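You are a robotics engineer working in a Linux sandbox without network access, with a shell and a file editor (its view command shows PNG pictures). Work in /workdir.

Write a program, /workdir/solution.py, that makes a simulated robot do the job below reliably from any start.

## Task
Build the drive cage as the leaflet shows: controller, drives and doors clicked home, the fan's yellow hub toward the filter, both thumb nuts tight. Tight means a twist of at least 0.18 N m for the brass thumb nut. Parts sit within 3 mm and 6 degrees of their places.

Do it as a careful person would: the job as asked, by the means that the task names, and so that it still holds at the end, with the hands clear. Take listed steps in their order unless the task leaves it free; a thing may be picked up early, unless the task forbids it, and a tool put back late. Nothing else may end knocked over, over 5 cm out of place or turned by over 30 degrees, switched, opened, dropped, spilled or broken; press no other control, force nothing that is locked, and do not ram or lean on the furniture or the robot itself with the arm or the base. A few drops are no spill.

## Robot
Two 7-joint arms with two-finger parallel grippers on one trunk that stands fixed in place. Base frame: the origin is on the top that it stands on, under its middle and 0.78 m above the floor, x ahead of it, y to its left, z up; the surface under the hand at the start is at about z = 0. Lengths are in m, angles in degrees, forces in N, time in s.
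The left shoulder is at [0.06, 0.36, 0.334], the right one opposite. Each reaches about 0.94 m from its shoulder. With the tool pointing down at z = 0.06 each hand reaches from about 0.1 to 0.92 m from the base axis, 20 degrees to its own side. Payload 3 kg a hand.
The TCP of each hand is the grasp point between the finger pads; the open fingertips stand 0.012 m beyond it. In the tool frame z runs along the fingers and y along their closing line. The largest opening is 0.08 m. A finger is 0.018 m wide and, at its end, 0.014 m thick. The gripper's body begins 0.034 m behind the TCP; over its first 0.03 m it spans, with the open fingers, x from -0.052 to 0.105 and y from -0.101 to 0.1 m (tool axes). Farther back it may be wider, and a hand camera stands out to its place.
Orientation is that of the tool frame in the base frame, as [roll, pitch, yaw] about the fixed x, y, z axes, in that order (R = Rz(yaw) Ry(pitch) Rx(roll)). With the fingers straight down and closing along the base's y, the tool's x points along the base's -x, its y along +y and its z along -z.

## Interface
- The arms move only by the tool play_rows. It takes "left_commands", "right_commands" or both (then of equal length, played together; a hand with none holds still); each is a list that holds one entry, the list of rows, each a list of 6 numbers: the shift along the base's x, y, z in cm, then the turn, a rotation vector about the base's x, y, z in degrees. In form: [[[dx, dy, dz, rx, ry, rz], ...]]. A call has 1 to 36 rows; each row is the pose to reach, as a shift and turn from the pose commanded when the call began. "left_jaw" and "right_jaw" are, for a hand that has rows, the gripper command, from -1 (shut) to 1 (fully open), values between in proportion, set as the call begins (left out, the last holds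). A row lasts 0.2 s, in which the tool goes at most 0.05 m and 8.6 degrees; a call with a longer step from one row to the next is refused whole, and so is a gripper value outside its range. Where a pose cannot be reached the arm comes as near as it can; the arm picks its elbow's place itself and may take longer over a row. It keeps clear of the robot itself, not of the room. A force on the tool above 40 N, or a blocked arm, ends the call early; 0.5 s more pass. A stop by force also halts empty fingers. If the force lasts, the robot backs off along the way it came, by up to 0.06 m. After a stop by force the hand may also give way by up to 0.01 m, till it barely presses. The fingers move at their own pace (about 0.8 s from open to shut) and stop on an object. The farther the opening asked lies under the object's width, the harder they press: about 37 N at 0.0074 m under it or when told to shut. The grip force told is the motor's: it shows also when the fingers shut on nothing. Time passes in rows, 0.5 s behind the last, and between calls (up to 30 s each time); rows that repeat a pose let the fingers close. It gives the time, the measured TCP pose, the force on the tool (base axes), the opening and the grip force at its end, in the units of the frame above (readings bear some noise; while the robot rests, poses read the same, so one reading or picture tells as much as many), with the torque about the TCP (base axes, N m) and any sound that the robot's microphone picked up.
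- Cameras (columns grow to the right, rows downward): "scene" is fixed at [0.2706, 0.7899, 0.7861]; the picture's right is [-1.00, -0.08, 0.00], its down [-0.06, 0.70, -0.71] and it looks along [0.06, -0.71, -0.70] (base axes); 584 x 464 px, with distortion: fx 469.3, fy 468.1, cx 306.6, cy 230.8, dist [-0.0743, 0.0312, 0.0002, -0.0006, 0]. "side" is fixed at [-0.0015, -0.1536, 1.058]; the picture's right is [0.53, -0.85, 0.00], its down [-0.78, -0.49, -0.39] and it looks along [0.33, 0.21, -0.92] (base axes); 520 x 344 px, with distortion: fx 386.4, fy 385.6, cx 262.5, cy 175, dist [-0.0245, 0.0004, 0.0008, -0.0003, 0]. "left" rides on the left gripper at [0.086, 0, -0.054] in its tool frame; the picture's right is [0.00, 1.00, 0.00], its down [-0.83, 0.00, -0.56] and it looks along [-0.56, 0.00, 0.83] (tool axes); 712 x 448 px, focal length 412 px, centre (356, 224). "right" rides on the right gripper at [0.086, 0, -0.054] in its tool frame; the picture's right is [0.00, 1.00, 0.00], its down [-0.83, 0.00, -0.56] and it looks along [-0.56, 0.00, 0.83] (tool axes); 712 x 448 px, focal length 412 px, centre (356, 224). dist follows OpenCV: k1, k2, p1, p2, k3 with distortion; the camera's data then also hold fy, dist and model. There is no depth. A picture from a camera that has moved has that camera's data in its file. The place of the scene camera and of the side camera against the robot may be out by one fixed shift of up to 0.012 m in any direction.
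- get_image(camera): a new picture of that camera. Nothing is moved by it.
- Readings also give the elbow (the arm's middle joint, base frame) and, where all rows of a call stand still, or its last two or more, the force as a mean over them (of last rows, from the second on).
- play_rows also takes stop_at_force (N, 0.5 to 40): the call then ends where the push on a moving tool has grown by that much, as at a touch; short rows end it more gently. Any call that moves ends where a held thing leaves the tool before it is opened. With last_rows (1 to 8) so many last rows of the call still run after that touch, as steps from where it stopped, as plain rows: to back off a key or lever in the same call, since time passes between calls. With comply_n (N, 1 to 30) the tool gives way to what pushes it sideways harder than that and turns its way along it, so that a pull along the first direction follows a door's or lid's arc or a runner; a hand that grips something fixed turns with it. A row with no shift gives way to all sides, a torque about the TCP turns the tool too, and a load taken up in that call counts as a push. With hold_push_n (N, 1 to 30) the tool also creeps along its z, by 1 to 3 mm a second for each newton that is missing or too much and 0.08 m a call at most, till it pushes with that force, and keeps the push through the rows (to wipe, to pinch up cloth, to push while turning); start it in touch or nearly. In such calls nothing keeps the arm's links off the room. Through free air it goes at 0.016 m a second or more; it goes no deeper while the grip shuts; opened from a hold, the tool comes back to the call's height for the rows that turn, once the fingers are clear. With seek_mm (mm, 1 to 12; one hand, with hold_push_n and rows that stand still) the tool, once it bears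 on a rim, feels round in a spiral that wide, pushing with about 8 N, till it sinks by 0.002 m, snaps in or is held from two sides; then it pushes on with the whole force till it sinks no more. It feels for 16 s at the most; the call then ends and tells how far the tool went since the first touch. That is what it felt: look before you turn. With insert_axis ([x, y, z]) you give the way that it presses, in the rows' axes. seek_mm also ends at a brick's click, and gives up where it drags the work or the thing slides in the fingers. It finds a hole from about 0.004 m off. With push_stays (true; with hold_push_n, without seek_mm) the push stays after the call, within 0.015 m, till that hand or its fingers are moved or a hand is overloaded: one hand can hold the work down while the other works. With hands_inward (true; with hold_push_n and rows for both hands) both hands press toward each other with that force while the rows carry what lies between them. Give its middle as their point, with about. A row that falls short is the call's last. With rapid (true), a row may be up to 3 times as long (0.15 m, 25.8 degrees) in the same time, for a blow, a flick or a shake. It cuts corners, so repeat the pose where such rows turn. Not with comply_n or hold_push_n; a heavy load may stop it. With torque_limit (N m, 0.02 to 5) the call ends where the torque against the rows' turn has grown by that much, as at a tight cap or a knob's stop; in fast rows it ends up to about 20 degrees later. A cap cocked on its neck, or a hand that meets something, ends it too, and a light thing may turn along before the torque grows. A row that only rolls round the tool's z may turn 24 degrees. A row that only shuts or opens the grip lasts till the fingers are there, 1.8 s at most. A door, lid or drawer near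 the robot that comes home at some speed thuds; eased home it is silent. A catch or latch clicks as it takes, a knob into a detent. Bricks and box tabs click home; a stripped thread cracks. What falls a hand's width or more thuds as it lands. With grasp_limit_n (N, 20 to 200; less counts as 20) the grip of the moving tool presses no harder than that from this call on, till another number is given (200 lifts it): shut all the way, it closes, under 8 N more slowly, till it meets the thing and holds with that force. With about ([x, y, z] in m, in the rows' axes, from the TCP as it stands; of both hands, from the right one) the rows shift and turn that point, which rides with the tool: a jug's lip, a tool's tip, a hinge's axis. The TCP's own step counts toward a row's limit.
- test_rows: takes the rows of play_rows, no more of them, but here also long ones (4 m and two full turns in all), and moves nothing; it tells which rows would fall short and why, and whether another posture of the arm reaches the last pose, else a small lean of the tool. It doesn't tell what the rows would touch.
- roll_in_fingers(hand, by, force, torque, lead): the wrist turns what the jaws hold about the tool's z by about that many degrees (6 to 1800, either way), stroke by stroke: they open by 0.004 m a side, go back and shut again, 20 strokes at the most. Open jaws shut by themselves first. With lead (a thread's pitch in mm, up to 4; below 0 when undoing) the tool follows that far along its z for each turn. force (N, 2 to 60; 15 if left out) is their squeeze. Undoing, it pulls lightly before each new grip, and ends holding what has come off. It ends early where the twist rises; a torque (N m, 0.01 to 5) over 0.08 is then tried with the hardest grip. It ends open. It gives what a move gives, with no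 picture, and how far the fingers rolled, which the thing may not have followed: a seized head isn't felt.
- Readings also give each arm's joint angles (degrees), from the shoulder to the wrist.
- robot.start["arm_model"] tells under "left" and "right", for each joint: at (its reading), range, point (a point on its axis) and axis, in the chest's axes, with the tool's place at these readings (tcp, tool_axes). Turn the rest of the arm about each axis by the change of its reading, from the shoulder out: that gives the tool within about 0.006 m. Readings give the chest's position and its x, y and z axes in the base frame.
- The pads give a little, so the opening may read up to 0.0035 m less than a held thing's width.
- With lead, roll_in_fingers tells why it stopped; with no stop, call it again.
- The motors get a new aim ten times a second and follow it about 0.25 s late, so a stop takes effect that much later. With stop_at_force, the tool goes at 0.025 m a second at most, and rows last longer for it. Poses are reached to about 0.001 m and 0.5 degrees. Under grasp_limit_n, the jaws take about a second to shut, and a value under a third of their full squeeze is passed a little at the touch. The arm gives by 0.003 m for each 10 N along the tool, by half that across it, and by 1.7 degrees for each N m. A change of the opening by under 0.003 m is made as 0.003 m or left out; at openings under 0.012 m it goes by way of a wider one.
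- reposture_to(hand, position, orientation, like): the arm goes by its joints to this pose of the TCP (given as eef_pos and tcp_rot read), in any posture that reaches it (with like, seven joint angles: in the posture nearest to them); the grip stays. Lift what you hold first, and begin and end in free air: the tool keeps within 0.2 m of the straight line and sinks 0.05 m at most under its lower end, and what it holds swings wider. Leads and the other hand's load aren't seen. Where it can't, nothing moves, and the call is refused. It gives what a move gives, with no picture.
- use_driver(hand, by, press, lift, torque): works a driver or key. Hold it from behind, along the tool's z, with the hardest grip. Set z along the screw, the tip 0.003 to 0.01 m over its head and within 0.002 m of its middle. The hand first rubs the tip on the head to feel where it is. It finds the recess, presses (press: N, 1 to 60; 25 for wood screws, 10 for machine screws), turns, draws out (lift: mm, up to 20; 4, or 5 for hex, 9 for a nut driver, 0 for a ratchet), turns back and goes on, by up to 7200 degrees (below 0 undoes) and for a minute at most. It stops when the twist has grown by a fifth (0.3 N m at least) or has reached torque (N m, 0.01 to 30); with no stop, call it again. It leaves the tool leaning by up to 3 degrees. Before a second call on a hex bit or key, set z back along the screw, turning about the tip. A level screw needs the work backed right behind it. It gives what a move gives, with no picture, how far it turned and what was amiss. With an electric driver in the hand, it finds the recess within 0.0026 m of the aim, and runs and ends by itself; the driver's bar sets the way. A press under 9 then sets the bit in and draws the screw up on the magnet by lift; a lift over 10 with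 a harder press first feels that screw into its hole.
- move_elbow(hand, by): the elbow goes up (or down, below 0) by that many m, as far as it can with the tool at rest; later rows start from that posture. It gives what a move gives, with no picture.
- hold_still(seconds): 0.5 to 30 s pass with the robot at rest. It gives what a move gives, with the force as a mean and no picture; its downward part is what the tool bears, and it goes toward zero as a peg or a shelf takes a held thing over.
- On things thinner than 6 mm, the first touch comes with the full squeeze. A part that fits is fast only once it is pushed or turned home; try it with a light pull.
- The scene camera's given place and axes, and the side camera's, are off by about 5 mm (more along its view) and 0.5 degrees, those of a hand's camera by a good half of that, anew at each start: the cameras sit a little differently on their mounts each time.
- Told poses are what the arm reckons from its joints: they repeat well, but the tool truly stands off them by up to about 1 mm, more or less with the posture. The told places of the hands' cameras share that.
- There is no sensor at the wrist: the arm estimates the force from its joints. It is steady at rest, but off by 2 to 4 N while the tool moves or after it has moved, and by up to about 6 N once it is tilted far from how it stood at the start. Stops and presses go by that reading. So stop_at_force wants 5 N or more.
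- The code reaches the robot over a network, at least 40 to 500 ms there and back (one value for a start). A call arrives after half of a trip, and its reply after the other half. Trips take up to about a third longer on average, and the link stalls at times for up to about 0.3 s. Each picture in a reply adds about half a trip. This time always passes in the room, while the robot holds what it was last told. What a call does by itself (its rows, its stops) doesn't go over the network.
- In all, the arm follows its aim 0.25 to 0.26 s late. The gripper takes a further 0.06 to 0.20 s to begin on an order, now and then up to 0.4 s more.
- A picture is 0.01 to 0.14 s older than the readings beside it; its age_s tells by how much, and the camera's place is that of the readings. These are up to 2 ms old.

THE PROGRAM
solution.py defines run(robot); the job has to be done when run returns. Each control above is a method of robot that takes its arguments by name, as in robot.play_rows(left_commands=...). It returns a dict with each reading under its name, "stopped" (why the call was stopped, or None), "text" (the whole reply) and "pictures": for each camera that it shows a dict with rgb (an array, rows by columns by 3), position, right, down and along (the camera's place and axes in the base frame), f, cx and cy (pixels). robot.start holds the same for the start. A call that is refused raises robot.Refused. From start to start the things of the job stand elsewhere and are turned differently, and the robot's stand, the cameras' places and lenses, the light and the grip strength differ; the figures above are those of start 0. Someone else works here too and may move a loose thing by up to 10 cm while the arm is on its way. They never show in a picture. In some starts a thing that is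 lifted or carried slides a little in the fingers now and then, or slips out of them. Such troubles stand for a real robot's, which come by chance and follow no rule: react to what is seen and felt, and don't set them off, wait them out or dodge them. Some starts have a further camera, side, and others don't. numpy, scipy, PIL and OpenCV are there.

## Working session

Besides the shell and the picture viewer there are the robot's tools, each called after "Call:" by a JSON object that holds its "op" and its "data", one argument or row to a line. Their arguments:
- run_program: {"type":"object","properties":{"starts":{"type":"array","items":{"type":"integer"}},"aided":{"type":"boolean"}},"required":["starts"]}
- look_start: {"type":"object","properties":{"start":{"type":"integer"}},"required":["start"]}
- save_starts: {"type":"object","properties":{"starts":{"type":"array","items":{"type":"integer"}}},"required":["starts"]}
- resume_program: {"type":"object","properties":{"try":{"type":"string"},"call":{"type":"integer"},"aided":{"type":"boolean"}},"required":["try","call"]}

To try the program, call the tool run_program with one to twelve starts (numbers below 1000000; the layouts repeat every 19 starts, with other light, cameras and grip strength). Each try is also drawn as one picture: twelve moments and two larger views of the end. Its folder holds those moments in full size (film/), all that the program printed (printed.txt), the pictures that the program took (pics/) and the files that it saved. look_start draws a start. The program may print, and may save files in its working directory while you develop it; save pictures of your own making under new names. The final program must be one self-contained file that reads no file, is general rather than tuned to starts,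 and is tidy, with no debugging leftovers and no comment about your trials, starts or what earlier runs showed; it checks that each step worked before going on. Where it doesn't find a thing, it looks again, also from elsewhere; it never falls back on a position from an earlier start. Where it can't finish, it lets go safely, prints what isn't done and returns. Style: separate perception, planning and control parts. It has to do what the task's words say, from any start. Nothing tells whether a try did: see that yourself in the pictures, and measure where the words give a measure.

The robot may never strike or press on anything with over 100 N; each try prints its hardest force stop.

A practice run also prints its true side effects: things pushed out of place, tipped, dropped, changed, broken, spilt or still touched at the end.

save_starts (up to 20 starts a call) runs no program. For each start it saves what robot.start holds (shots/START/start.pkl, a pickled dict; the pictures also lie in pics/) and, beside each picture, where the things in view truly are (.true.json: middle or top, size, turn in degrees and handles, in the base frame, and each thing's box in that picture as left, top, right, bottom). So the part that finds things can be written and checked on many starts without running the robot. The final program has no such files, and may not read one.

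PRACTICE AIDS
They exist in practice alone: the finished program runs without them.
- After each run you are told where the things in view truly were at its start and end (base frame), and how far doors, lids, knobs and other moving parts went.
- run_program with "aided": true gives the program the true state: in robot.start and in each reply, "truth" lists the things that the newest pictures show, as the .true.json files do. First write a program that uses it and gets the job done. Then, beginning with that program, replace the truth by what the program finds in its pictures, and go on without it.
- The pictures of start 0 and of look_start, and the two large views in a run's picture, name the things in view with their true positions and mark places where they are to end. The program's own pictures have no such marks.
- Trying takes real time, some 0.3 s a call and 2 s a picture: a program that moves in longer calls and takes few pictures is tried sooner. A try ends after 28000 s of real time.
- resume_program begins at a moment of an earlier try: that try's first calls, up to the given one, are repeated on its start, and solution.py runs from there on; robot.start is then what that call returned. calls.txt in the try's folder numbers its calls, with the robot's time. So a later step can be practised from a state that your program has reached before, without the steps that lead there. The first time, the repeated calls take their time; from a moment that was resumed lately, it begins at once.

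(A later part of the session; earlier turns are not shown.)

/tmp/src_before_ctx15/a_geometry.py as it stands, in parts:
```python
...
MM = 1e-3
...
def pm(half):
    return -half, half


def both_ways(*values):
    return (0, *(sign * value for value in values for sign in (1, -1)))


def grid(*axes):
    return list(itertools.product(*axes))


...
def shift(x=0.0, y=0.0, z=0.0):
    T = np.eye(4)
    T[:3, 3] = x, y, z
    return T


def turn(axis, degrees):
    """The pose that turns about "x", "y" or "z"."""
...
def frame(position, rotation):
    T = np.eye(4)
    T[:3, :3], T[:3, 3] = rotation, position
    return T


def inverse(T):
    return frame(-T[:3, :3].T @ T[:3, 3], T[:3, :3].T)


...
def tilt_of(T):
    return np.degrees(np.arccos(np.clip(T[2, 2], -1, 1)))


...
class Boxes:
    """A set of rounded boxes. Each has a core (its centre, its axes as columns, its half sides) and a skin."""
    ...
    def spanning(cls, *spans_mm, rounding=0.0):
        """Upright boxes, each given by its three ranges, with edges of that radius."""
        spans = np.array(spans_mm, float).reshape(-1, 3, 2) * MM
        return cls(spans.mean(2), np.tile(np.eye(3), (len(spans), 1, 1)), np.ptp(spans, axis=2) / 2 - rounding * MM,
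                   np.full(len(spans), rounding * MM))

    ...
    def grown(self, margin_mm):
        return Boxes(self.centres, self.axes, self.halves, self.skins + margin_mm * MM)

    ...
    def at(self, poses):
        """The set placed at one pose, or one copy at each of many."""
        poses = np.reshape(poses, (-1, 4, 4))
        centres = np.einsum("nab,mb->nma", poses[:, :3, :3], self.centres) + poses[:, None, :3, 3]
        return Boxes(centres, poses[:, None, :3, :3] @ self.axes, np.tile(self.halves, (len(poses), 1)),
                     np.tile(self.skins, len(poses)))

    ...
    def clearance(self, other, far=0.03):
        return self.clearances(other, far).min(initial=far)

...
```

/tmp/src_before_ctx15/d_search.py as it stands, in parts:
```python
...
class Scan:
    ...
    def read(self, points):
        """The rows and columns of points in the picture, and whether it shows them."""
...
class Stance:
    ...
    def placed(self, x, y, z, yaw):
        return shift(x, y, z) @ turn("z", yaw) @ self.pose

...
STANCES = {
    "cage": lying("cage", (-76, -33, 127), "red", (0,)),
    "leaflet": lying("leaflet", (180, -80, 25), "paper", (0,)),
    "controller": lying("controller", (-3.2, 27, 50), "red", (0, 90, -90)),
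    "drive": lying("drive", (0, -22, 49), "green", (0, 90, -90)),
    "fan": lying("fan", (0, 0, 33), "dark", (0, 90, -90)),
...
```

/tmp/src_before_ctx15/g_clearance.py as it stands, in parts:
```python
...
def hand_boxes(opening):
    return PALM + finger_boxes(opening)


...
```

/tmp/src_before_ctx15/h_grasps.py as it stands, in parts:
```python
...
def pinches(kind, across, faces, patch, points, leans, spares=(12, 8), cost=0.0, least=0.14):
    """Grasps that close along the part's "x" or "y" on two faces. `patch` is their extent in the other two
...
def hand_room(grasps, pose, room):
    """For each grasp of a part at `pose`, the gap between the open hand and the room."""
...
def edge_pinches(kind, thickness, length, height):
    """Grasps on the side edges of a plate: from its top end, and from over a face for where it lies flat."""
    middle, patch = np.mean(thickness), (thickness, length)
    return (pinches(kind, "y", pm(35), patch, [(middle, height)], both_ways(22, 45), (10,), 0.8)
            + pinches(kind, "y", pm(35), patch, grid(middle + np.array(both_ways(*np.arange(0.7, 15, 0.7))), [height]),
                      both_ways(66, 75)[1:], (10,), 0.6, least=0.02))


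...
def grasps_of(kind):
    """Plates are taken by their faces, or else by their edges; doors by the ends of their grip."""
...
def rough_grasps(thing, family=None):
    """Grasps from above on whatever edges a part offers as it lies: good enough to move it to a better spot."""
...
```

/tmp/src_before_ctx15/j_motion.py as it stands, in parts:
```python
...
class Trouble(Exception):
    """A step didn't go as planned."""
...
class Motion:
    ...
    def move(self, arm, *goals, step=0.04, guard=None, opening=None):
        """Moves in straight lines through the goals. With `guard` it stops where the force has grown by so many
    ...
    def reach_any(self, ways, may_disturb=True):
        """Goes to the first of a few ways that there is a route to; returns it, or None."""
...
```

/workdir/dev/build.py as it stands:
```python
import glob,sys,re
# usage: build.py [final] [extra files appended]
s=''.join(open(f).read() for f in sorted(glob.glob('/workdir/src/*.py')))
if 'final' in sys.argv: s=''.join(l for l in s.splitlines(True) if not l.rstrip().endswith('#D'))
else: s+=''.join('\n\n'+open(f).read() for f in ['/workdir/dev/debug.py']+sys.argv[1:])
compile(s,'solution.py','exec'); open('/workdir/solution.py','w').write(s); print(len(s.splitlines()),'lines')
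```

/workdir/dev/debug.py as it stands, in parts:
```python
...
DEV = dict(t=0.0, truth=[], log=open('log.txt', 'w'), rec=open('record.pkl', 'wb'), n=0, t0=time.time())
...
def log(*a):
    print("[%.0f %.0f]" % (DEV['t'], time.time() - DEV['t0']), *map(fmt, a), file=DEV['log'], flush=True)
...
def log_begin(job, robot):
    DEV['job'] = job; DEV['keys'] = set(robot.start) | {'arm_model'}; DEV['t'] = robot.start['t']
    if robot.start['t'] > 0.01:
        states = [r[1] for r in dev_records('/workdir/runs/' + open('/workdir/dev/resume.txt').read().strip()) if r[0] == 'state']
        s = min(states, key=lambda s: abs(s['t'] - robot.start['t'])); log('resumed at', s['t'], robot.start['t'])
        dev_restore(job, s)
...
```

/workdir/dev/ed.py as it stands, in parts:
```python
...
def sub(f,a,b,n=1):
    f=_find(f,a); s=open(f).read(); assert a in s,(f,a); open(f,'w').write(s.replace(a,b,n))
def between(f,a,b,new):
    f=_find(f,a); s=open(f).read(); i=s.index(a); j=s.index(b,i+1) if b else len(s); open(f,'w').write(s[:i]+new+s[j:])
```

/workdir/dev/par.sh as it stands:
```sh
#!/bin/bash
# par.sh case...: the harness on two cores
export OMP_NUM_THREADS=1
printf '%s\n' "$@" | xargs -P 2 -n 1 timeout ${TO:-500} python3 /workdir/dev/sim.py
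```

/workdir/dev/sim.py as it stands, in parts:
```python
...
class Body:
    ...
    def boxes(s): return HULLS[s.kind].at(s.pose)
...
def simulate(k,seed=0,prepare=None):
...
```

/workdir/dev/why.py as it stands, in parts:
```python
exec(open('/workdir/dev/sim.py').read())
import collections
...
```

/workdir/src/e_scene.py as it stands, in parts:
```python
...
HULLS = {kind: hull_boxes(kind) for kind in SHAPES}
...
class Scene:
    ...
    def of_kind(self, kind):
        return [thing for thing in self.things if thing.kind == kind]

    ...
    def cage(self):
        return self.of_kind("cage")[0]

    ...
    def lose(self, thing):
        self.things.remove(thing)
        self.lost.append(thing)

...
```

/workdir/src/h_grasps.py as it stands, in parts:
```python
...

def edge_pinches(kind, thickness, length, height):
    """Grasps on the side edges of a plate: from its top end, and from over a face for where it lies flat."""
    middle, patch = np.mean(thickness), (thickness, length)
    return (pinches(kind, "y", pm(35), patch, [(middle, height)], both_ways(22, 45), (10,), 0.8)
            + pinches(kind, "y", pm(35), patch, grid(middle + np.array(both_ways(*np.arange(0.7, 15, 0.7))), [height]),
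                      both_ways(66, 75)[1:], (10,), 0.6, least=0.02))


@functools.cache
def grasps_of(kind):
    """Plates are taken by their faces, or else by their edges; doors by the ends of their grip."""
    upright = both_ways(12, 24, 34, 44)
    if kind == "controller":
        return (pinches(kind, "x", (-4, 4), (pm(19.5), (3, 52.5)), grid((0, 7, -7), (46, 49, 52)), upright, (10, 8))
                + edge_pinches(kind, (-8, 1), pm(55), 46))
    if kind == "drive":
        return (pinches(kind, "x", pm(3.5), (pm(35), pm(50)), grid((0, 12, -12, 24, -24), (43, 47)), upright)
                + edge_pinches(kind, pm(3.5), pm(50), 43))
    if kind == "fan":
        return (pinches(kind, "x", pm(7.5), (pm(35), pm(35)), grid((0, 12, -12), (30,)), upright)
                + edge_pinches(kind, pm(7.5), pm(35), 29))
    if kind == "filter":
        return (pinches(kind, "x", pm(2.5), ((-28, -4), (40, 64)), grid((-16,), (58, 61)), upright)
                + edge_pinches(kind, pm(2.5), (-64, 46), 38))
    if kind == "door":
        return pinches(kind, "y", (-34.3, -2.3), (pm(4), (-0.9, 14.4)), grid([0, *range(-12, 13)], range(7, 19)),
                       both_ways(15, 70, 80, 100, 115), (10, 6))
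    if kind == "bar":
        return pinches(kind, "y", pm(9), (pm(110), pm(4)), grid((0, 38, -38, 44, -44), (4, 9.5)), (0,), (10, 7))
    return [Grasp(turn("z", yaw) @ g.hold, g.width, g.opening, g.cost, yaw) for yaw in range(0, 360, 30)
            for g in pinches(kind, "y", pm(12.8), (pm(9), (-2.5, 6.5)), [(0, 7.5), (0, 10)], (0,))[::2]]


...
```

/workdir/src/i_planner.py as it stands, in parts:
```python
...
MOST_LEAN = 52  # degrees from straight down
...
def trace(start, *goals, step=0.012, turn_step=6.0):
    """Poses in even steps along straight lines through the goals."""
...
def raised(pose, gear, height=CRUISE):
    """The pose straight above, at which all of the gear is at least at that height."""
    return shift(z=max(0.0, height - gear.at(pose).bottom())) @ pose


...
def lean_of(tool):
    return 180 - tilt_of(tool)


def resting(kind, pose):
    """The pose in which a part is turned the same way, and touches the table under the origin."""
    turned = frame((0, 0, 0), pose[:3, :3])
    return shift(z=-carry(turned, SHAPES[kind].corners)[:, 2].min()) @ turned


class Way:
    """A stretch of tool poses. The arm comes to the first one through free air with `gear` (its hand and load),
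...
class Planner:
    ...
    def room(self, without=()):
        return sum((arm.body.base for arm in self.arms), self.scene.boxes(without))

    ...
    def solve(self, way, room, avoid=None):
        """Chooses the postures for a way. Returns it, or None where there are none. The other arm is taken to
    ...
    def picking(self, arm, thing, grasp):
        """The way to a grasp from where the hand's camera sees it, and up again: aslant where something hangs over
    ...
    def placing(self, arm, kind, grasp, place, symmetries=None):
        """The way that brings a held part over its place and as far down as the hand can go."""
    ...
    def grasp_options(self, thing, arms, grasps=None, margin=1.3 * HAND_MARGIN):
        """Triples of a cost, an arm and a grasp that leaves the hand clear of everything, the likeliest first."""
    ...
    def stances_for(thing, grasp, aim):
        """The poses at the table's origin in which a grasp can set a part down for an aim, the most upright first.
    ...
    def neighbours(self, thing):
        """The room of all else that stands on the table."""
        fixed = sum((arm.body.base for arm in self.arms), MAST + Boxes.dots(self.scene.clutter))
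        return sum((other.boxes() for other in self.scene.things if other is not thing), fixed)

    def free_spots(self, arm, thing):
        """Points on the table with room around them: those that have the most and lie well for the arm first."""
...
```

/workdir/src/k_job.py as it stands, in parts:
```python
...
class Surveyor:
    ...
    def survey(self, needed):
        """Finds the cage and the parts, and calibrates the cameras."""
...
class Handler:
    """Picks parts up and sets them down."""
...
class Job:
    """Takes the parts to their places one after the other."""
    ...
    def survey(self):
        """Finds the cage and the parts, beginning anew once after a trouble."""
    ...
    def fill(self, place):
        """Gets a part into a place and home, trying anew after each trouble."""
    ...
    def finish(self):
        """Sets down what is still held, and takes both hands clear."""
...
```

```bash
cd /workdir; cat dev/x_drop.py; cat dev/lg.sh; W=190 dev/lg.sh 041_start42 2>/dev/null | head -70; grep -n "HULLS" src/e_scene.py src/d_search.py src/b_shapes.py | head -8
```

```text
ATTEMPTS = 7
def real_run(robot):
    job = Job(robot); log_begin(job, robot); m = job.motion
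    rnd = np.random.default_rng(int(np.asarray(robot.start['pictures']['left']['rgb']).sum()) % 100000)
    todo = {}
    plain_move = Motion.move
    def move(self, arm, *goals, **k):
        result = plain_move(self, arm, *goals, **k)
        if arm.load and todo.get('drop') and arm.load.kind == todo['kind']:
            todo.pop('drop'); mode = rnd.choice(['low', 'low', 'mid', 'high'])
            big = arm.load.kind in ('controller', 'drive', 'filter', 'fan', 'bar')
            up = {'low': 0.0, 'mid': rnd.uniform(0.02, 0.06), 'high': rnd.uniform(0.1, 0.15)}[mode]
            jerk = rnd.normal(size=2) * {'low': 0.003, 'mid': 0.008, 'high': 0.03}[mode]
            tilt = rnd.normal(size=2) * {'low': 2 if big else 8, 'mid': 6 if big else 12, 'high': 10}[mode]
            log('SABOTAGE', arm.load.kind, mode, up, jerk * 1e3, tilt)
            try:
                if up: plain_move(self, arm, shift(z=up) @ arm.aim, guard=15)
                plain_move(self, arm, shift(*jerk) @ arm.aim @ turn('x', tilt[0]) @ turn('y', tilt[1]), guard=15)
            except Trouble as t: log('sabotage trouble', t)
            plain_move(self, arm, arm.aim, opening=min(0.08, arm.gap + 0.012))
            plain_move(self, arm, shift(z=0.03) @ arm.aim)
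            plain_move(self, arm, arm.aim, opening=0.0)
            raise Trouble('DROPPED')
        return result
    Motion.move = move
    if not job.scene.surveyed: job.surveyor.survey([place.kind for place in job.places])
    for index in DROP_PLACES:
        if index < job.done: continue
        place = job.places[index]; job.done = index; todo.update(drop=not (robot.start['t'] > 1 and not todo), kind=place.kind); t0 = DEV['t']
        try: job.fill(place); log('RESULT ok', place.kind, DEV['t'] - t0)
        except Trouble as trouble:
            log('RESULT FAILED', place.kind, trouble); print('FAILED', place.kind); job.finish(); job.scene.lost.clear()
        except Exception: log('RESULT CRASH', traceback.format_exc()); print('CRASH'); job.finish(); job.scene.lost.clear()
        if place.kind == 'drive' and len([t for t in job.scene.of_kind('drive') if t.place is None and tilt_of(t.pose) > 10]): log('RESULT a fallen drive is left')
    job.finish()
DROP_PLACES = (0, 1, 2, 3, 4, 5, 6, 7, 8, 11, 12)
import builtins
print = lambda *a, **k: builtins.print(*a, **k) if 'file' in k else None
#!/bin/bash
# lg.sh RUN [from-time] [to-time]: condensed log
grep -v -E "    pic| swing|anchor" /workdir/runs/$1*/log.txt | awk -v a=${2:-0} -v b=${3:-99999} '{t=substr($1,2)+0; if($1 !~ /^\[/ || (t>=a && t<=b)) print}' | cut -c1-${W:-170}
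[181 0] resumed at 181.00 181.10
[181 0] === fill controller -72.80
[181 3] drag controller right <309.9 228.1 20.2|-180.0 0.0 -135.0> <267.6 243.5 20.2|-180.0 0.0 -135.0>
[202 9]    ! play_rows stopped in row 9 (right hand): FORCE (line)  [-0.8 -1.1  0.6] [-2.1  0.3  2.1]
[207 12]  wiped <272.2 243.8 20.5|-179.9 0.2 -135.2> [ 4.7 -3.2  9.2]
[220 20] facing controller [(np.int64(1247), np.int64(0)), (np.int64(306), np.int64(1)), (np.int64(1446), np.int64(0))]
[220 20] found controller 0.53 <298.8 231.1 3.4|-122.6 88.9 20.0>
[220 20] track controller 0.75 405 <-0.5 0.0 -0.1|0.0 -0.6 0.9>
[228 24] track controller 0.88 525 <-0.1 0.6 -0.3|-0.0 0.1 0.0>
[228 24]       truth controller err [-0.3  0.3  0. ] yaw 143.0 tilt 90
[228 24]       truth controller err [-0.3  0.3  0. ] yaw 143.0 tilt 90
[235 27] facing controller [(np.int64(958), np.int64(0)), (np.int64(192), np.int64(0)), (np.int64(491), np.int64(1))]
[246 33] track controller 0.85 506 <0.0 0.1 0.0|-0.0 -0.0 -0.0>
[246 33]       truth controller err [-0.3  0.3  0. ] yaw 143.0 tilt 90
[252 36] track drive 0.82 317 <-0.0 -0.1 -0.0|0.0 -0.0 0.1>
[252 36]       truth drive err [ 0.1  0.7 -0. ] yaw -54.0 tilt 0
[257 39] track drive 0.91 379 <0.1 -0.1 0.1|-0.0 0.0 0.0>
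[257 39]       truth drive err [-0.1  0.3  0.1] yaw -54.0 tilt 0
[262 42] track drive 0.87 318 <-0.3 -0.3 0.0|-0.1 0.0 -0.0>
[262 42]       truth drive err [-0.7 -0.2  0.1] yaw -54.0 tilt 0
[268 45] track drive 0.87 313 <-0.1 0.2 0.0|-0.1 0.0 0.1>
[268 45]       truth drive err [-0.3  0.2  0.1] yaw -54.0 tilt 0
[268 45] TROUBLE no hand can take it as it lies
[268 45] === fill controller -72.80
[271 49] drag controller right <298.7 230.3 20.2|-180.0 0.0 -135.0> <256.4 245.7 20.2|-180.0 0.0 -135.0>
[289 53]    ! play_rows stopped in row 10 (right hand): FORCE (line)  [ 1.7  0.3 -1.3] [ 0.2 -0.7  2.3]
[294 55]  wiped <260.1 246.1 20.3|-179.9 0.2 -135.2> [ 3.4 -4.6  9.8]
[307 61] facing controller [(np.int64(936), np.int64(0)), (np.int64(202), np.int64(0)), (np.int64(765), np.int64(0))]
[307 61] found controller 0.38 <261.3 246.2 3.4|-103.9 89.0 39.1>
[307 61] track controller 0.73 390 <-0.6 -0.0 0.2|0.1 -0.2 0.9>
[313 64] track controller 0.84 469 <0.0 1.0 -0.1|0.2 0.0 0.0>
[313 64]       truth controller err [ 0.6  0.5 -0. ] yaw 143.0 tilt 90
[313 64]       truth controller err [ 0.6  0.5 -0. ] yaw 143.0 tilt 90
[318 66] facing controller [(np.int64(634), np.int64(0)), (np.int64(215), np.int64(0)), (np.int64(558), np.int64(6))]
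[326 72] track controller 0.84 461 <-0.0 -0.1 0.2|-0.0 0.0 0.0>
[326 72]       truth controller err [ 0.5  0.6 -0. ] yaw 143.0 tilt 90
[326 72] TROUBLE no hand can take it as it lies
[326 72] === fill controller -72.80
[329 76] drag controller right <260.5 245.6 20.2|-180.0 0.0 -135.0> <238.0 284.6 20.2|-180.0 0.0 -135.0>
[347 81]    ! play_rows stopped in row 11 (right hand): FORCE (line)  [-0.3  0.  -0.1] [-0.4  0.   1.4]
[353 84]    ! play_rows  {'right hand out of reach, approached as far as the arm can': "row 19 (row 19: the arm would meet the robot's body; short by 0.001 m and 0.0 degrees)"} [-0.2 -0.1 -0
[353 84]  wiped <241.4 279.0 20.6|-180.0 0.0 -134.9> [-0.5 -3.1  8.6]
[370 92] facing controller [(np.int64(944), np.int64(0)), (np.int64(192), np.int64(7)), (np.int64(814), np.int64(9))]
[370 92] found controller 0.45 <242.3 278.1 3.8|-75.8 88.9 68.3>
[370 92] track controller 0.83 458 <-0.2 -0.0 0.0|0.1 0.2 1.0>
[370 92]       truth controller err [ 0.3  1.1 -0. ] yaw 144.0 tilt 90
[380 96] facing controller [(np.int64(1498), np.int64(0)), (np.int64(341), np.int64(7)), (np.int64(1685), np.int64(1))]
[380 100] pick controller right <242.3 278.1 4.0|-58.8 89.9 85.1> hold <-10.1 -0.0 19.6|-90.7 85.0 -90.6> 0.08
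[391 104] track controller 0.93 159 <-0.0 1.6 0.0|0.4 0.1 0.1>
[391 104]       truth controller err [-0.7 -0.2  0. ] yaw 144.0 tilt 90
[397 106] track controller 0.88 352 <-0.1 0.1 0.0|-0.0 -0.1 0.0>
[397 106]       truth controller err [-0.8 -0.2  0.1] yaw 144.0 tilt 90
[403 108]  grip 70.60 70.00 [-0.9 -0.2 -0.3]
[406 110] set down <540.0 -395.0 4.0|-180.0 90.0 0.0>
[422 117] pick controller right <540.0 -395.0 4.0|-180.0 90.0 0.0> hold <-11.2 0.0 46.0|180.0 -75.0 0.0> 0.08
[427 119] track controller 0.84 239 <-0.0 0.7 -0.2|4.7 0.0 -0.0>
[427 119]       truth controller err [-0.8  0.3  0. ] yaw 175.0 tilt 90
[433 123] track controller 0.70 465 <-0.2 0.2 -0.3|-0.1 -0.2 0.0>
[433 123]       truth controller err [-0.5  0.1  0.2] yaw 175.0 tilt 90
[440 125]  grip 69.10 70.00 [-1.1 -0.8 -0.6]
[449 130]  observer None
[449 131]  held 0.91 143 <-0.5 -0.2 0.1|0.3 0.1 -0.3>
[449 131]       truth controller err [-0.1  0.6  0.5] yaw -91.0 tilt 0
[454 133]  held 0.92 145 <0.1 0.0 0.0|0.0 -0.1 0.0>
[454 133]       truth controller err [-0.3  0.5  0.3] yaw -90.0 tilt 0
[454 133]  miss 0.85 <-0.3 -0.2 0.7|0.0 -0.0 0.0>
[459 136]  lowered 22.10 21.00 -0.00 [-3.3 -2.6  0.1]
[463 140]  check None None
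[470 144]  check (0.9875704253480391, 92) <-0.1 -0.3 4.2|0.6 -0.0 0.6>
[470 144]       truth controller err [-0.1  0.3 -1.5] yaw -90.0 tilt 0
src/e_scene.py:21:HULLS = {kind: hull_boxes(kind) for kind in SHAPES}
src/e_scene.py:38:        return HULLS[self.kind].at(self.pose)
src/e_scene.py:126:                       if HULLS[kind].at(pose).clearance(occupied) > -5 * MM]
src/e_scene.py:135:        if len(found) < count and merit > LEAST_MERIT and HULLS[kind].at(pose).clearance(occupied) > -3 * MM:
src/e_scene.py:137:            occupied = occupied + HULLS[kind].grown(6 if kind == "drive" else 0).at(pose)
src/d_search.py:193:            gaps = HULLS[self.kind].at([self.placed(*place) for place in places[likely]]).clearances(occupied, far=0.0)
```

```bash
cd /workdir; python3 - <<'EOF'
exec(open('/workdir/dev/ed.py').read())
between('h_','def edge_pinches(','@functools.cache\ndef grasps_of','''def edge_pinches(kind, thickness, length, height, half_width=35):
    """Grasps on the side edges of a plate: from its top end, and from over a face for where it lies flat."""
    middle, edges, patch = np.mean(thickness), pm(half_width), (thickness, length)
    return (pinches(kind, "y", edges, patch, [(middle, height)], both_ways(22, 45), (10,), 0.8)
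            + pinches(kind, "y", edges, patch, grid(middle + np.array(both_ways(*np.arange(0.7, 15, 0.7))), [height]),
                      both_ways(40, 47, 56, 66, 75)[1:], (10,), 0.6, least=0.02))


''')
sub('h_','''                + edge_pinches(kind, (-8, 1), pm(55), 46))''','''                + edge_pinches(kind, (-8, 1), pm(55), 46) + edge_pinches(kind, (-2.4, 4), (3, 52.5), 46, 19.5))''')
EOF
grep -n "def both_ways" -A4 src/a_geometry.py; sed -n 10,22p src/e_scene.py; python3 dev/build.py; cat > /tmp/flat3.py <<'EOF'
import sys; sys.argv=['x']
exec(open('/workdir/dev/sim.py').read())
print_=lambda *a: sys.stdout.write(' '.join(map(fmt,a))+'\n')
TABLE=Boxes.spanning((pm(2000),pm(2000),(-200,0)))
for kind in ('controller','drive','fan','filter'):
    t0=time.time(); G=grasps_of(kind); print_(kind,len(G),time.time()-t0)
    for si in (1,2):
        pose=STANCES[kind][si].placed(0,0,0,0)
        H=[g for g in G if lean_of(pose@g.hold)<MOST_LEAN]; best={}
        for g,r in zip(H,hand_room(H,pose,TABLE)):
            if r>1.04*MM and g.cost<best.get(g.family,(9,))[0]: best[g.family]=(g.cost,g,r)
        for c,g,r in best.values(): print_('   ',si,g.family,c,g.hold,r/MM)
EOF
OMP_NUM_THREADS=1 python3 /tmp/flat3.py
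```

```text
32:def both_ways(*values):
33-    return (0, *(sign * value for value in values for sign in (1, -1)))
34-
35-
36-def grid(*axes):
        return Boxes.spanning((pm(106), pm(40.2), (0, 100)), (pm(124), pm(52), (0, 13)), *walls, *[
            span for x, y in STUDS for span in (((x - 6.5, x + 6.5), (y - 9, y + 9), (RIM, POST_TOP)),
                                                ((x - 3, x + 3), (y - 3, y + 3), (RIM, STUD_TOP)))])
    if kind == "drive":
        return Boxes.spanning((pm(3.5), pm(35), pm(50)))
    if kind == "leaflet":
        return (Boxes.spanning((pm(212), (-30, 4), (0, 303))).at(shift(y=-0.093) @ turn("x", -28.4) @ turn("z", 180))
                + Boxes.spanning((pm(212), (-40, 100), (0, 90)), (pm(212), (20, 100), (90, 200))))
    return Boxes.around(SHAPES[kind])


HULLS = {kind: hull_boxes(kind) for kind in SHAPES}
MAST = (Boxes.spanning((pm(52), pm(52), (-20, 52)), (pm(53), pm(38), (30, 90)), (pm(25), pm(25), (95, 900)),
3157 lines
controller 1140 0.16
    1 ('y', (-35, 35), -75, 0, -1) 1.29 <-11.9 0.0 46.0|180.0 75.0 180.0> 1.73
    1 ('y', (-35, 35), -75, 180, -1) 1.29 <-11.9 0.0 46.0|180.0 -75.0 0.0> 1.73
    1 ('y', (-35, 35), -40, 0, -1) 1.39 <-12.6 0.0 46.0|180.0 40.0 180.0> 1.71
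    1 ('y', (-35, 35), -47, 0, -1) 1.39 <-12.6 0.0 46.0|180.0 47.0 180.0> 1.40
    1 ('y', (-35, 35), -56, 0, -1) 1.38 <-12.6 0.0 46.0|180.0 56.0 180.0> 1.34
    1 ('y', (-35, 35), -66, 0, -1) 1.33 <-12.6 0.0 46.0|180.0 66.0 180.0> 1.71
    1 ('y', (-35, 35), -66, 180, -1) 1.33 <-12.6 0.0 46.0|180.0 -66.0 0.0> 1.71
    2 ('y', (-35, 35), 75, 0, 1) 1.70 <11.2 0.0 46.0|180.0 -75.0 180.0> 1.08
    2 ('y', (-35, 35), 75, 180, 1) 1.70 <11.2 0.0 46.0|-180.0 75.0 0.0> 1.08
    2 ('y', (-19.5, 19.5), 75, 0, 1) 1.60 <12.7 0.0 46.0|180.0 -75.0 180.0> 2.58
    2 ('y', (-19.5, 19.5), 75, 180, 1) 1.60 <12.7 0.0 46.0|-180.0 75.0 0.0> 2.58
    2 ('y', (-19.5, 19.5), 40, 180, 1) 1.65 <13.4 0.0 46.0|180.0 40.0 0.0> 2.56
    2 ('y', (-19.5, 19.5), 66, 0, 1) 1.64 <13.4 0.0 46.0|180.0 -66.0 180.0> 2.56
    2 ('y', (-19.5, 19.5), 66, 180, 1) 1.64 <13.4 0.0 46.0|-180.0 66.0 0.0> 2.56
    2 ('y', (-19.5, 19.5), 47, 180, 1) 1.67 <14.1 0.0 46.0|180.0 47.0 0.0> 2.95
    2 ('y', (-19.5, 19.5), 56, 180, 1) 1.66 <14.1 0.0 46.0|180.0 56.0 0.0> 2.89
drive 1110 0.08
    1 ('y', (-35, 35), -75, 0, -1) 1.58 <-11.9 0.0 43.0|180.0 75.0 180.0> 1.28
    1 ('y', (-35, 35), -75, 180, -1) 1.58 <-11.9 0.0 43.0|180.0 -75.0 0.0> 1.28
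    1 ('y', (-35, 35), -40, 0, -1) 1.65 <-12.6 0.0 43.0|180.0 40.0 180.0> 1.26
    1 ('y', (-35, 35), -66, 0, -1) 1.63 <-12.6 0.0 43.0|180.0 66.0 180.0> 1.26
    1 ('y', (-35, 35), -66, 180, -1) 1.63 <-12.6 0.0 43.0|180.0 -66.0 0.0> 1.26
    1 ('y', (-35, 35), -47, 0, -1) 1.66 <-13.3 0.0 43.0|180.0 47.0 180.0> 1.65
    1 ('y', (-35, 35), -56, 0, -1) 1.66 <-13.3 0.0 43.0|180.0 56.0 180.0> 1.59
    2 ('y', (-35, 35), 75, 0, 1) 1.58 <11.9 0.0 43.0|180.0 -75.0 180.0> 1.28
    2 ('y', (-35, 35), 75, 180, 1) 1.58 <11.9 0.0 43.0|-180.0 75.0 0.0> 1.28
    2 ('y', (-35, 35), 40, 180, 1) 1.65 <12.6 0.0 43.0|180.0 40.0 0.0> 1.26
    2 ('y', (-35, 35), 66, 0, 1) 1.63 <12.6 0.0 43.0|180.0 -66.0 180.0> 1.26
    2 ('y', (-35, 35), 66, 180, 1) 1.63 <12.6 0.0 43.0|-180.0 66.0 0.0> 1.26
    2 ('y', (-35, 35), 47, 180, 1) 1.66 <13.3 0.0 43.0|180.0 47.0 0.0> 1.65
    2 ('y', (-35, 35), 56, 180, 1) 1.66 <13.3 0.0 43.0|180.0 56.0 0.0> 1.59
fan 974 0.08
    1 ('y', (-35, 35), -75, 0, 0) 1.14 <-7.7 0.0 29.0|180.0 75.0 180.0> 1.08
    1 ('y', (-35, 35), -75, 180, 0) 1.14 <-7.7 0.0 29.0|180.0 -75.0 0.0> 1.08
    1 ('y', (-35, 35), -40, 0, 0) 1.21 <-8.4 0.0 29.0|180.0 40.0 180.0> 1.06
    1 ('y', (-35, 35), -66, 0, 0) 1.17 <-8.4 0.0 29.0|180.0 66.0 180.0> 1.06
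    1 ('y', (-35, 35), -66, 180, 0) 1.17 <-8.4 0.0 29.0|180.0 -66.0 0.0> 1.06
    1 ('y', (-35, 35), -47, 0, 0) 1.23 <-9.1 0.0 29.0|180.0 47.0 180.0> 1.45
    1 ('y', (-35, 35), -56, 0, 0) 1.20 <-9.1 0.0 29.0|180.0 56.0 180.0> 1.39
    1 ('y', (-35, 35), -40, 0, -1) 1.35 <-10.5 0.0 29.0|180.0 40.0 180.0> 3.16
    1 ('y', (-35, 35), -47, 0, -1) 1.34 <-10.5 0.0 29.0|180.0 47.0 180.0> 2.85
    1 ('y', (-35, 35), -56, 0, -1) 1.31 <-10.5 0.0 29.0|180.0 56.0 180.0> 2.79
    1 ('y', (-35, 35), -66, 0, -1) 1.29 <-10.5 0.0 29.0|180.0 66.0 180.0> 3.16
    1 ('y', (-35, 35), -66, 180, -1) 1.29 <-10.5 0.0 29.0|180.0 -66.0 0.0> 3.16
    1 ('y', (-35, 35), -75, 0, -1) 1.31 <-10.5 0.0 29.0|180.0 75.0 180.0> 3.88
    1 ('y', (-35, 35), -75, 180, -1) 1.31 <-10.5 0.0 29.0|180.0 -75.0 0.0> 3.88
    2 ('y', (-35, 35), 75, 0, 0) 1.18 <8.4 0.0 29.0|180.0 -75.0 180.0> 1.73
    2 ('y', (-35, 35), 75, 180, 0) 1.18 <8.4 0.0 29.0|-180.0 75.0 0.0> 1.73
    2 ('y', (-35, 35), 40, 180, 0) 1.24 <9.1 0.0 29.0|180.0 40.0 0.0> 1.71
    2 ('y', (-35, 35), 47, 180, 0) 1.23 <9.1 0.0 29.0|180.0 47.0 0.0> 1.40
    2 ('y', (-35, 35), 56, 180, 0) 1.20 <9.1 0.0 29.0|180.0 56.0 0.0> 1.34
    2 ('y', (-35, 35), 66, 0, 0) 1.20 <9.1 0.0 29.0|180.0 -66.0 180.0> 1.71
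    2 ('y', (-35, 35), 66, 180, 0) 1.20 <9.1 0.0 29.0|-180.0 66.0 0.0> 1.71
    2 ('y', (-35, 35), 40, 180, 1) 1.35 <10.5 0.0 29.0|180.0 40.0 0.0> 3.11
    2 ('y', (-35, 35), 47, 180, 1) 1.34 <10.5 0.0 29.0|180.0 47.0 0.0> 2.80
    2 ('y', (-35, 35), 56, 180, 1) 1.31 <10.5 0.0 29.0|180.0 56.0 0.0> 2.74
    2 ('y', (-35, 35), 66, 0, 1) 1.29 <10.5 0.0 29.0|180.0 -66.0 180.0> 3.11
    2 ('y', (-35, 35), 66, 180, 1) 1.29 <10.5 0.0 29.0|-180.0 66.0 0.0> 3.11
    2 ('y', (-35, 35), 75, 0, 1) 1.31 <10.5 0.0 29.0|180.0 -75.0 180.0> 3.83
    2 ('y', (-35, 35), 75, 180, 1) 1.31 <10.5 0.0 29.0|-180.0 75.0 0.0> 3.83
filter 798 0.07
    1 ('y', (-35, 35), -75, 0, -1) 1.70 <-13.3 0.0 38.0|180.0 75.0 180.0> 1.68
    1 ('y', (-35, 35), -75, 180, -1) 1.70 <-13.3 0.0 38.0|180.0 -75.0 0.0> 1.68
    1 ('y', (-35, 35), -40, 0, -1) 1.72 <-14.0 0.0 38.0|180.0 40.0 180.0> 1.66
    1 ('y', (-35, 35), -47, 0, -1) 1.72 <-14.0 0.0 38.0|180.0 47.0 180.0> 1.35
    1 ('y', (-35, 35), -56, 0, -1) 1.70 <-14.0 0.0 38.0|180.0 56.0 180.0> 1.29
    1 ('y', (-35, 35), -66, 0, -1) 1.72 <-14.0 0.0 38.0|180.0 66.0 180.0> 1.66
    1 ('y', (-35, 35), -66, 180, -1) 1.72 <-14.0 0.0 38.0|180.0 -66.0 0.0> 1.66
    2 ('y', (-35, 35), 75, 0, 1) 1.70 <13.3 0.0 38.0|180.0 -75.0 180.0> 1.68
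    2 ('y', (-35, 35), 75, 180, 1) 1.70 <13.3 0.0 38.0|-180.0 75.0 0.0> 1.68
    2 ('y', (-35, 35), 40, 180, 1) 1.72 <14.0 0.0 38.0|180.0 40.0 0.0> 1.66
    2 ('y', (-35, 35), 47, 180, 1) 1.72 <14.0 0.0 38.0|180.0 47.0 0.0> 1.35
    2 ('y', (-35, 35), 56, 180, 1) 1.70 <14.0 0.0 38.0|180.0 56.0 0.0> 1.29
    2 ('y', (-35, 35), 66, 0, 1) 1.72 <14.0 0.0 38.0|180.0 -66.0 180.0> 1.66
    2 ('y', (-35, 35), 66, 180, 1) 1.72 <14.0 0.0 38.0|-180.0 66.0 0.0> 1.66
```

```bash
cd /workdir; cat > dev/x_flat.py <<'EOF'
ATTEMPTS = 7
def real_run(robot):
    job = Job(robot); log_begin(job, robot); m = job.motion; P = job.planner
    rnd = np.random.default_rng(int(np.asarray(robot.start['pictures']['left']['rgb']).sum()) % 100000)
    todo = {}
    plain_pick, plain_next = Handler.pick, Planner.next_pick
    def next_pick(self, things, place, last):
        return plain_next(self, [t for t in things if tilt_of(t.pose) > 45] or things, place, last)
    def pick(self, thing, grasp, way):
        plain_pick(self, thing, grasp, way); arm = way.arm
        if arm.load and todo.pop('drop', None):
            side = todo['side']; room = P.room([thing]); hand = hand_boxes(0.05)
            gear = hand + HULLS[thing.kind].at(inverse(arm.grasp.hold))
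            for spot in P.free_spots(arm, thing)[:8]:
                for yaw in rnd.permutation(np.arange(0, 360, 30)):
                    flat = shift(*spot) @ turn('z', yaw) @ resting(thing.kind, turn('y', 90 * side))
                    if HULLS[thing.kind].grown(15).at(flat).clearance(P.neighbours(thing)) < 0: continue
                    pose = shift(*spot) @ turn('z', yaw) @ shift(x=-0.025 * side, z=0.002) @ resting(thing.kind, turn('y', 32 * side))
                    tool = pose @ arm.grasp.hold; entry, away = raised(tool, gear, 0.1), tool @ shift(z=-0.08)
                    w = P.solve(Way(arm, [entry, tool, away], gear, [(hand.at(trace(entry, tool, away)), room)]), room)
                    if w and w.effort < 1.5 and m.reach_any([w]):
                        log('SABOTAGE', thing.kind, side, pose)
                        m.move(arm, tool, step=0.015, guard=15); m.move(arm, arm.aim, opening=0.04); m.move(arm, away, step=0.015); m.move(arm, arm.aim, opening=0.0)
                        thing.pose = flat; arm.load = arm.grasp = None; job.scene.lose(thing)
                        raise Trouble('DROPPED')
            log('NO SABOTAGE')
    Handler.pick, Planner.next_pick = pick, next_pick
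    if not job.scene.surveyed: job.surveyor.survey([place.kind for place in job.places])
    for index, side in DROP_PLACES:
        if index < job.done: continue
        place = job.places[index]; job.done = index; todo.update(drop=not (robot.start['t'] > 1 and not todo), side=side or rnd.choice([-1, 1])); t0 = DEV['t']
        try: job.fill(place); log('RESULT ok', place.kind, DEV['t'] - t0)
        except Trouble as trouble:
            log('RESULT FAILED', place.kind, trouble); job.finish(); job.scene.lost.clear()
        except Exception: log('RESULT CRASH', traceback.format_exc()); job.finish(); job.scene.lost.clear()
    job.finish()
DROP_PLACES = ((0, -1), (1, 1), (4, 0), (5, 0), (6, 0))
import builtins
print = lambda *a, **k: builtins.print(*a, **k) if 'file' in k else None
EOF
python3 dev/build.py; (SLIP=0.12 V=3 TO=500 dev/par.sh 165 185 187 2>&1 | cut -c1-330); python3 dev/build.py dev/x_flat.py
```

```text
3157 lines
185:0 OK | cpu 92 robot 1331 calls 554 pics 197 picks 27 drops 4 {'controller: the left arm was stopped: the held thing left the tool': 1, "controller: it can't be made out in the fingers": 1, 'drive: the right arm was stopped: the held thing left the tool': 1, 'drive: no hand can take it as it lies': 1, 'fan: the right arm was 
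      drag drive
      COLLISION rows right hand nut -5.35 <361.9 230.0 160.4|180.0 -0.0 -180.0>
      COLLISION rows right hand nut -5.35 <362.0 30.0 160.4|180.0 -0.0 180.0>
165:0 FAILED at 0: the controller doesn't go into its place | cpu 111 robot 702 calls 312 pics 81 picks 1 drops 1 {"controller: it can't be made out in the fingers": 1, 'controller: no hand can take it as it lies': 13}
      drag controller
      drag controller
      drag controller
187:0 OK | cpu 87 robot 1349 calls 569 pics 194 picks 29 drops 6 {'controller: the left arm was stopped: the held thing left the tool': 1, 'controller: no hand can take it as it lies': 1, 'drive: the left arm was stopped: the held thing left the tool': 2, 'fan: the right arm was stopped: the held thing left the tool': 1, 'door: 
      drag controller
      COLLISION rows right hand nut -5.97 <361.5 130.4 160.4|-180.0 0.0 45.0>
      COLLISION rows right hand nut -3.44 <361.7 -69.6 160.4|-180.0 0.0 -135.0>
3198 lines
```

```bash
cd /workdir; grep -v "pic\| swing" /tmp/sim_165_0.log | cut -c1-200 | head -50; cat /tmp/show.py | head -30
```

```text
[0 0] === fill controller -72.80
[12 1]  grip 7.20 8.00 [0. 0. 0.]
[20 1]   ## fell controller <301.0 295.5 4.1|-164.6 -90.0 0.0>
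[30 1]  observer <342.2 33.8 326.7|-180.0 20.7 -90.0>
[30 1]  held 0.00 99 <0.0 0.0 0.0|0.0 0.0 0.0>
[30 1] TROUBLE it can't be made out in the fingers
[30 1] === fill controller -72.80
[44 2] found controller 1.00 <301.0 295.5 4.1|-164.6 -90.0 0.0>
[85 6] TROUBLE no hand can take it as it lies
[85 6] === fill controller -72.80
[88 10] drag controller right <312.9 295.5 20.3|180.0 0.0 90.0> <267.9 295.5 20.3|180.0 0.0 90.0>
[105 10]   ## drag controller
[110 10]  wiped <267.9 295.5 21.3|-180.0 0.0 90.0> [0. 0. 0.]
[131 11] found controller 1.00 <256.0 295.5 4.1|-164.6 -90.0 0.0>
[146 14] TROUBLE no hand can take it as it lies
[146 14] === fill controller -72.80
[148 18] drag controller right <267.9 307.5 20.3|180.0 0.0 -15.0> <245.4 346.5 20.3|180.0 0.0 -15.0>
[160 18]   ## drag controller
[165 19]  wiped <245.4 346.5 21.3|180.0 0.0 -15.0> [0. 0. 0.]
[182 19] found controller 1.00 <233.5 334.5 4.1|-164.6 -90.0 0.0>
[199 23] TROUBLE no hand can take it as it lies
[199 23] === fill controller -72.80
[202 29] drag controller right <257.4 334.5 20.3|180.0 0.0 -105.0> <291.9 305.5 20.3|180.0 0.0 -105.0>
[213 29]   ## drag controller
[218 29]  wiped <291.9 305.5 21.3|180.0 -0.0 -105.0> [0. 0. 0.]
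[233 30] found controller 1.00 <267.9 305.6 4.1|-164.6 -90.0 0.0>
[247 34] TROUBLE no hand can take it as it lies
[247 34] === fill controller -72.80
[249 37] drag controller right <291.9 305.5 20.3|180.0 0.0 -105.0> <257.4 334.5 20.3|180.0 0.0 -105.0>
[261 38]   ## drag controller
[266 38]  wiped <257.4 334.5 21.3|180.0 -0.0 -105.0> [0. 0. 0.]
[282 38] found controller 1.00 <233.5 334.5 4.1|-164.6 -90.0 0.0>
[300 42] TROUBLE no hand can take it as it lies
[300 42] === fill controller -72.80
[302 48] drag controller right <257.4 334.5 20.3|180.0 0.0 -105.0> <291.9 305.5 20.3|180.0 0.0 -105.0>
[313 48]   ## drag controller
[318 48]  wiped <291.9 305.5 21.3|180.0 -0.0 -105.0> [0. 0. 0.]
[333 49] found controller 1.00 <267.9 305.6 4.1|-164.6 -90.0 0.0>
[347 53] TROUBLE no hand can take it as it lies
[347 53] === fill controller -72.80
[350 57] drag controller right <291.9 305.5 20.3|180.0 0.0 -105.0> <257.4 334.5 20.3|180.0 0.0 -105.0>
[361 57]   ## drag controller
[366 57]  wiped <257.4 334.5 21.3|180.0 -0.0 -105.0> [0. 0. 0.]
[383 57] found controller 1.00 <233.5 334.5 4.1|-164.6 -90.0 0.0>
[400 62] TROUBLE no hand can take it as it lies
[400 62] === fill controller -72.80
[403 67] drag controller right <257.4 334.5 20.3|180.0 0.0 -105.0> <291.9 305.5 20.3|180.0 0.0 -105.0>
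[414 68]   ## drag controller
[419 68]  wiped <291.9 305.5 21.3|180.0 -0.0 -105.0> [0. 0. 0.]
[434 68] found controller 1.00 <267.9 305.6 4.1|-164.6 -90.0 0.0>
exec(open('/workdir/dev/lib.py').read())
ims=[]
for n in sys.argv[1:]:
    start,state=pickle.load(open('/workdir/dev/states/%s.pkl'%n,'rb')); arms=[Arm(h,start) for h in HANDS]
    im=np.full((520,740,3),90,np.uint8); proj=lambda X:(np.c_[(.7-X[:,1])*520,(.85-X[:,0])*520],np.ones(len(X),bool))
    draw_boxes(im,MAST+arms[0].body.base+arms[1].body.base,proj,(255,255,255))
    for t in state['things']: draw_boxes(im,HULLS[t[0]].at(t[1]),proj,(255,120,0) if t[0]=='door' else (0,255,255))
    cv2.putText(im,n,(4,14),0,.5,(0,255,255)); ims.append(im)
    print(n,[fmt(t[1]) for t in state['things'] if t[0]=='door'])
sheet(ims)
```

```bash
cd /workdir; OMP_NUM_THREADS=1 python3 /tmp/show.py 165 | cut -c1-200; cat > /tmp/d165.py <<'EOF'
import sys; sys.argv=['x']
exec(open('/workdir/dev/sim.py').read())
print_=lambda *a: sys.stdout.write(' '.join(map(fmt,a))+'\n')
def prep(j):
    t=j.scene.of_kind('controller')[0]; P=j.planner; place=j.places[0]
    print_('cage',j.scene.cage.pose)
    t.pose=frame((.2679,.3056,.0041),Rotation.from_euler('xyz',(-164.6,-90,0),degrees=True).as_matrix())
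    print_('gap',t.boxes().clearance(P.neighbours(t),far=.2))
    for name,G in (('fine',None),('rough',rough_grasps(t))):
        O=P.grasp_options(t,j.arms,G); print_(name,len(O))
        for c,a,g in O[:24]:
            pl=P.placing(a,'controller',g,place); pk=P.picking(a,t,g)
            print_('   ',c,a.hand,g.family,g.hold,'placing',pl and pl.cost,'picking',pk and pk.cost, len(P.stances_for(t,g,'elsewhere')))
    raise SystemExit
simulate(165,prepare=prep)
EOF
OMP_NUM_THREADS=1 python3 /tmp/d165.py
```

```text
165 ['<324.4 -383.2 11.0|37.5 90.0 0.0>', '<513.1 188.5 11.0|-115.2 90.0 0.0>', '<529.7 -154.8 11.0|15.9 -90.0 0.0>', '<206.8 54.8 11.0|125.9 -90.0 0.0>']
cage <340.4 129.9 -0.4|-0.0 -0.0 -90.0>
gap 0.02
fine 0
rough 2
    2.86 left ('rough', (270, 'level'), 0, -12) <10.0 19.6 27.7|90.0 -12.0 -90.0> placing None picking None 2
    3.77 right ('rough', (270, 'level'), 0, -12) <10.0 19.6 27.7|90.0 -12.0 -90.0> placing None picking None 2
```

View /workdir/v/a.png

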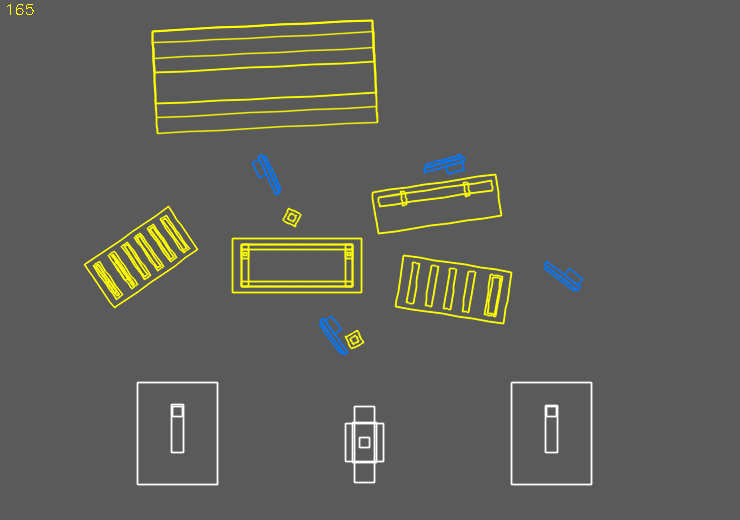

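```bash
cd /workdir; for f in runs/*/printed.txt; do s=$(dirname $f | sed 's/.*start//'); r=$(basename $(dirname $f) | cut -c1-3); k=$(grep -h "left the tool\|can't be made out\|slid in\|left the fingers" $f | cut -d: -f1 | tr '\n' ' '); [ -n "$k" ] && echo "$r start $s: $k"; done; ls -d runs/0{36,37,38,39,43,44,48,49,50}_* | sed 's/.*start//' | sort -un | wc -l
```

```text
005 start 0: STOPPED stopped in row 6 (left hand) 
016 start 0: controller 
019 start 0: door door 
020 start 0: door 
021 start 0: door 
027 start 0: door 
028 start 2: controller 
028 start 4: door door 
028 start 6: fan 
028 start 8: door 
032 start 3: controller 
032 start 4: door 
032 start 8: nut 
036 start 3: drive drive 
038 start 22: nut 
038 start 31: door 
038 start 34: controller 
039 start 40: drive door door door 
039 start 42: controller 
039 start 47: door nut 
042 start 47: nut nut 
043 start 23: drive door 
043 start 26: drive 
044 start 28: door 
044 start 29: drive 
044 start 32: drive 
044 start 50: door nut nut 
044 start 52: door 
049 start 57: fan 
049 start 66: fan door 
050 start 67: door 
050 start 69: door door door 
050 start 85: door 
59
```

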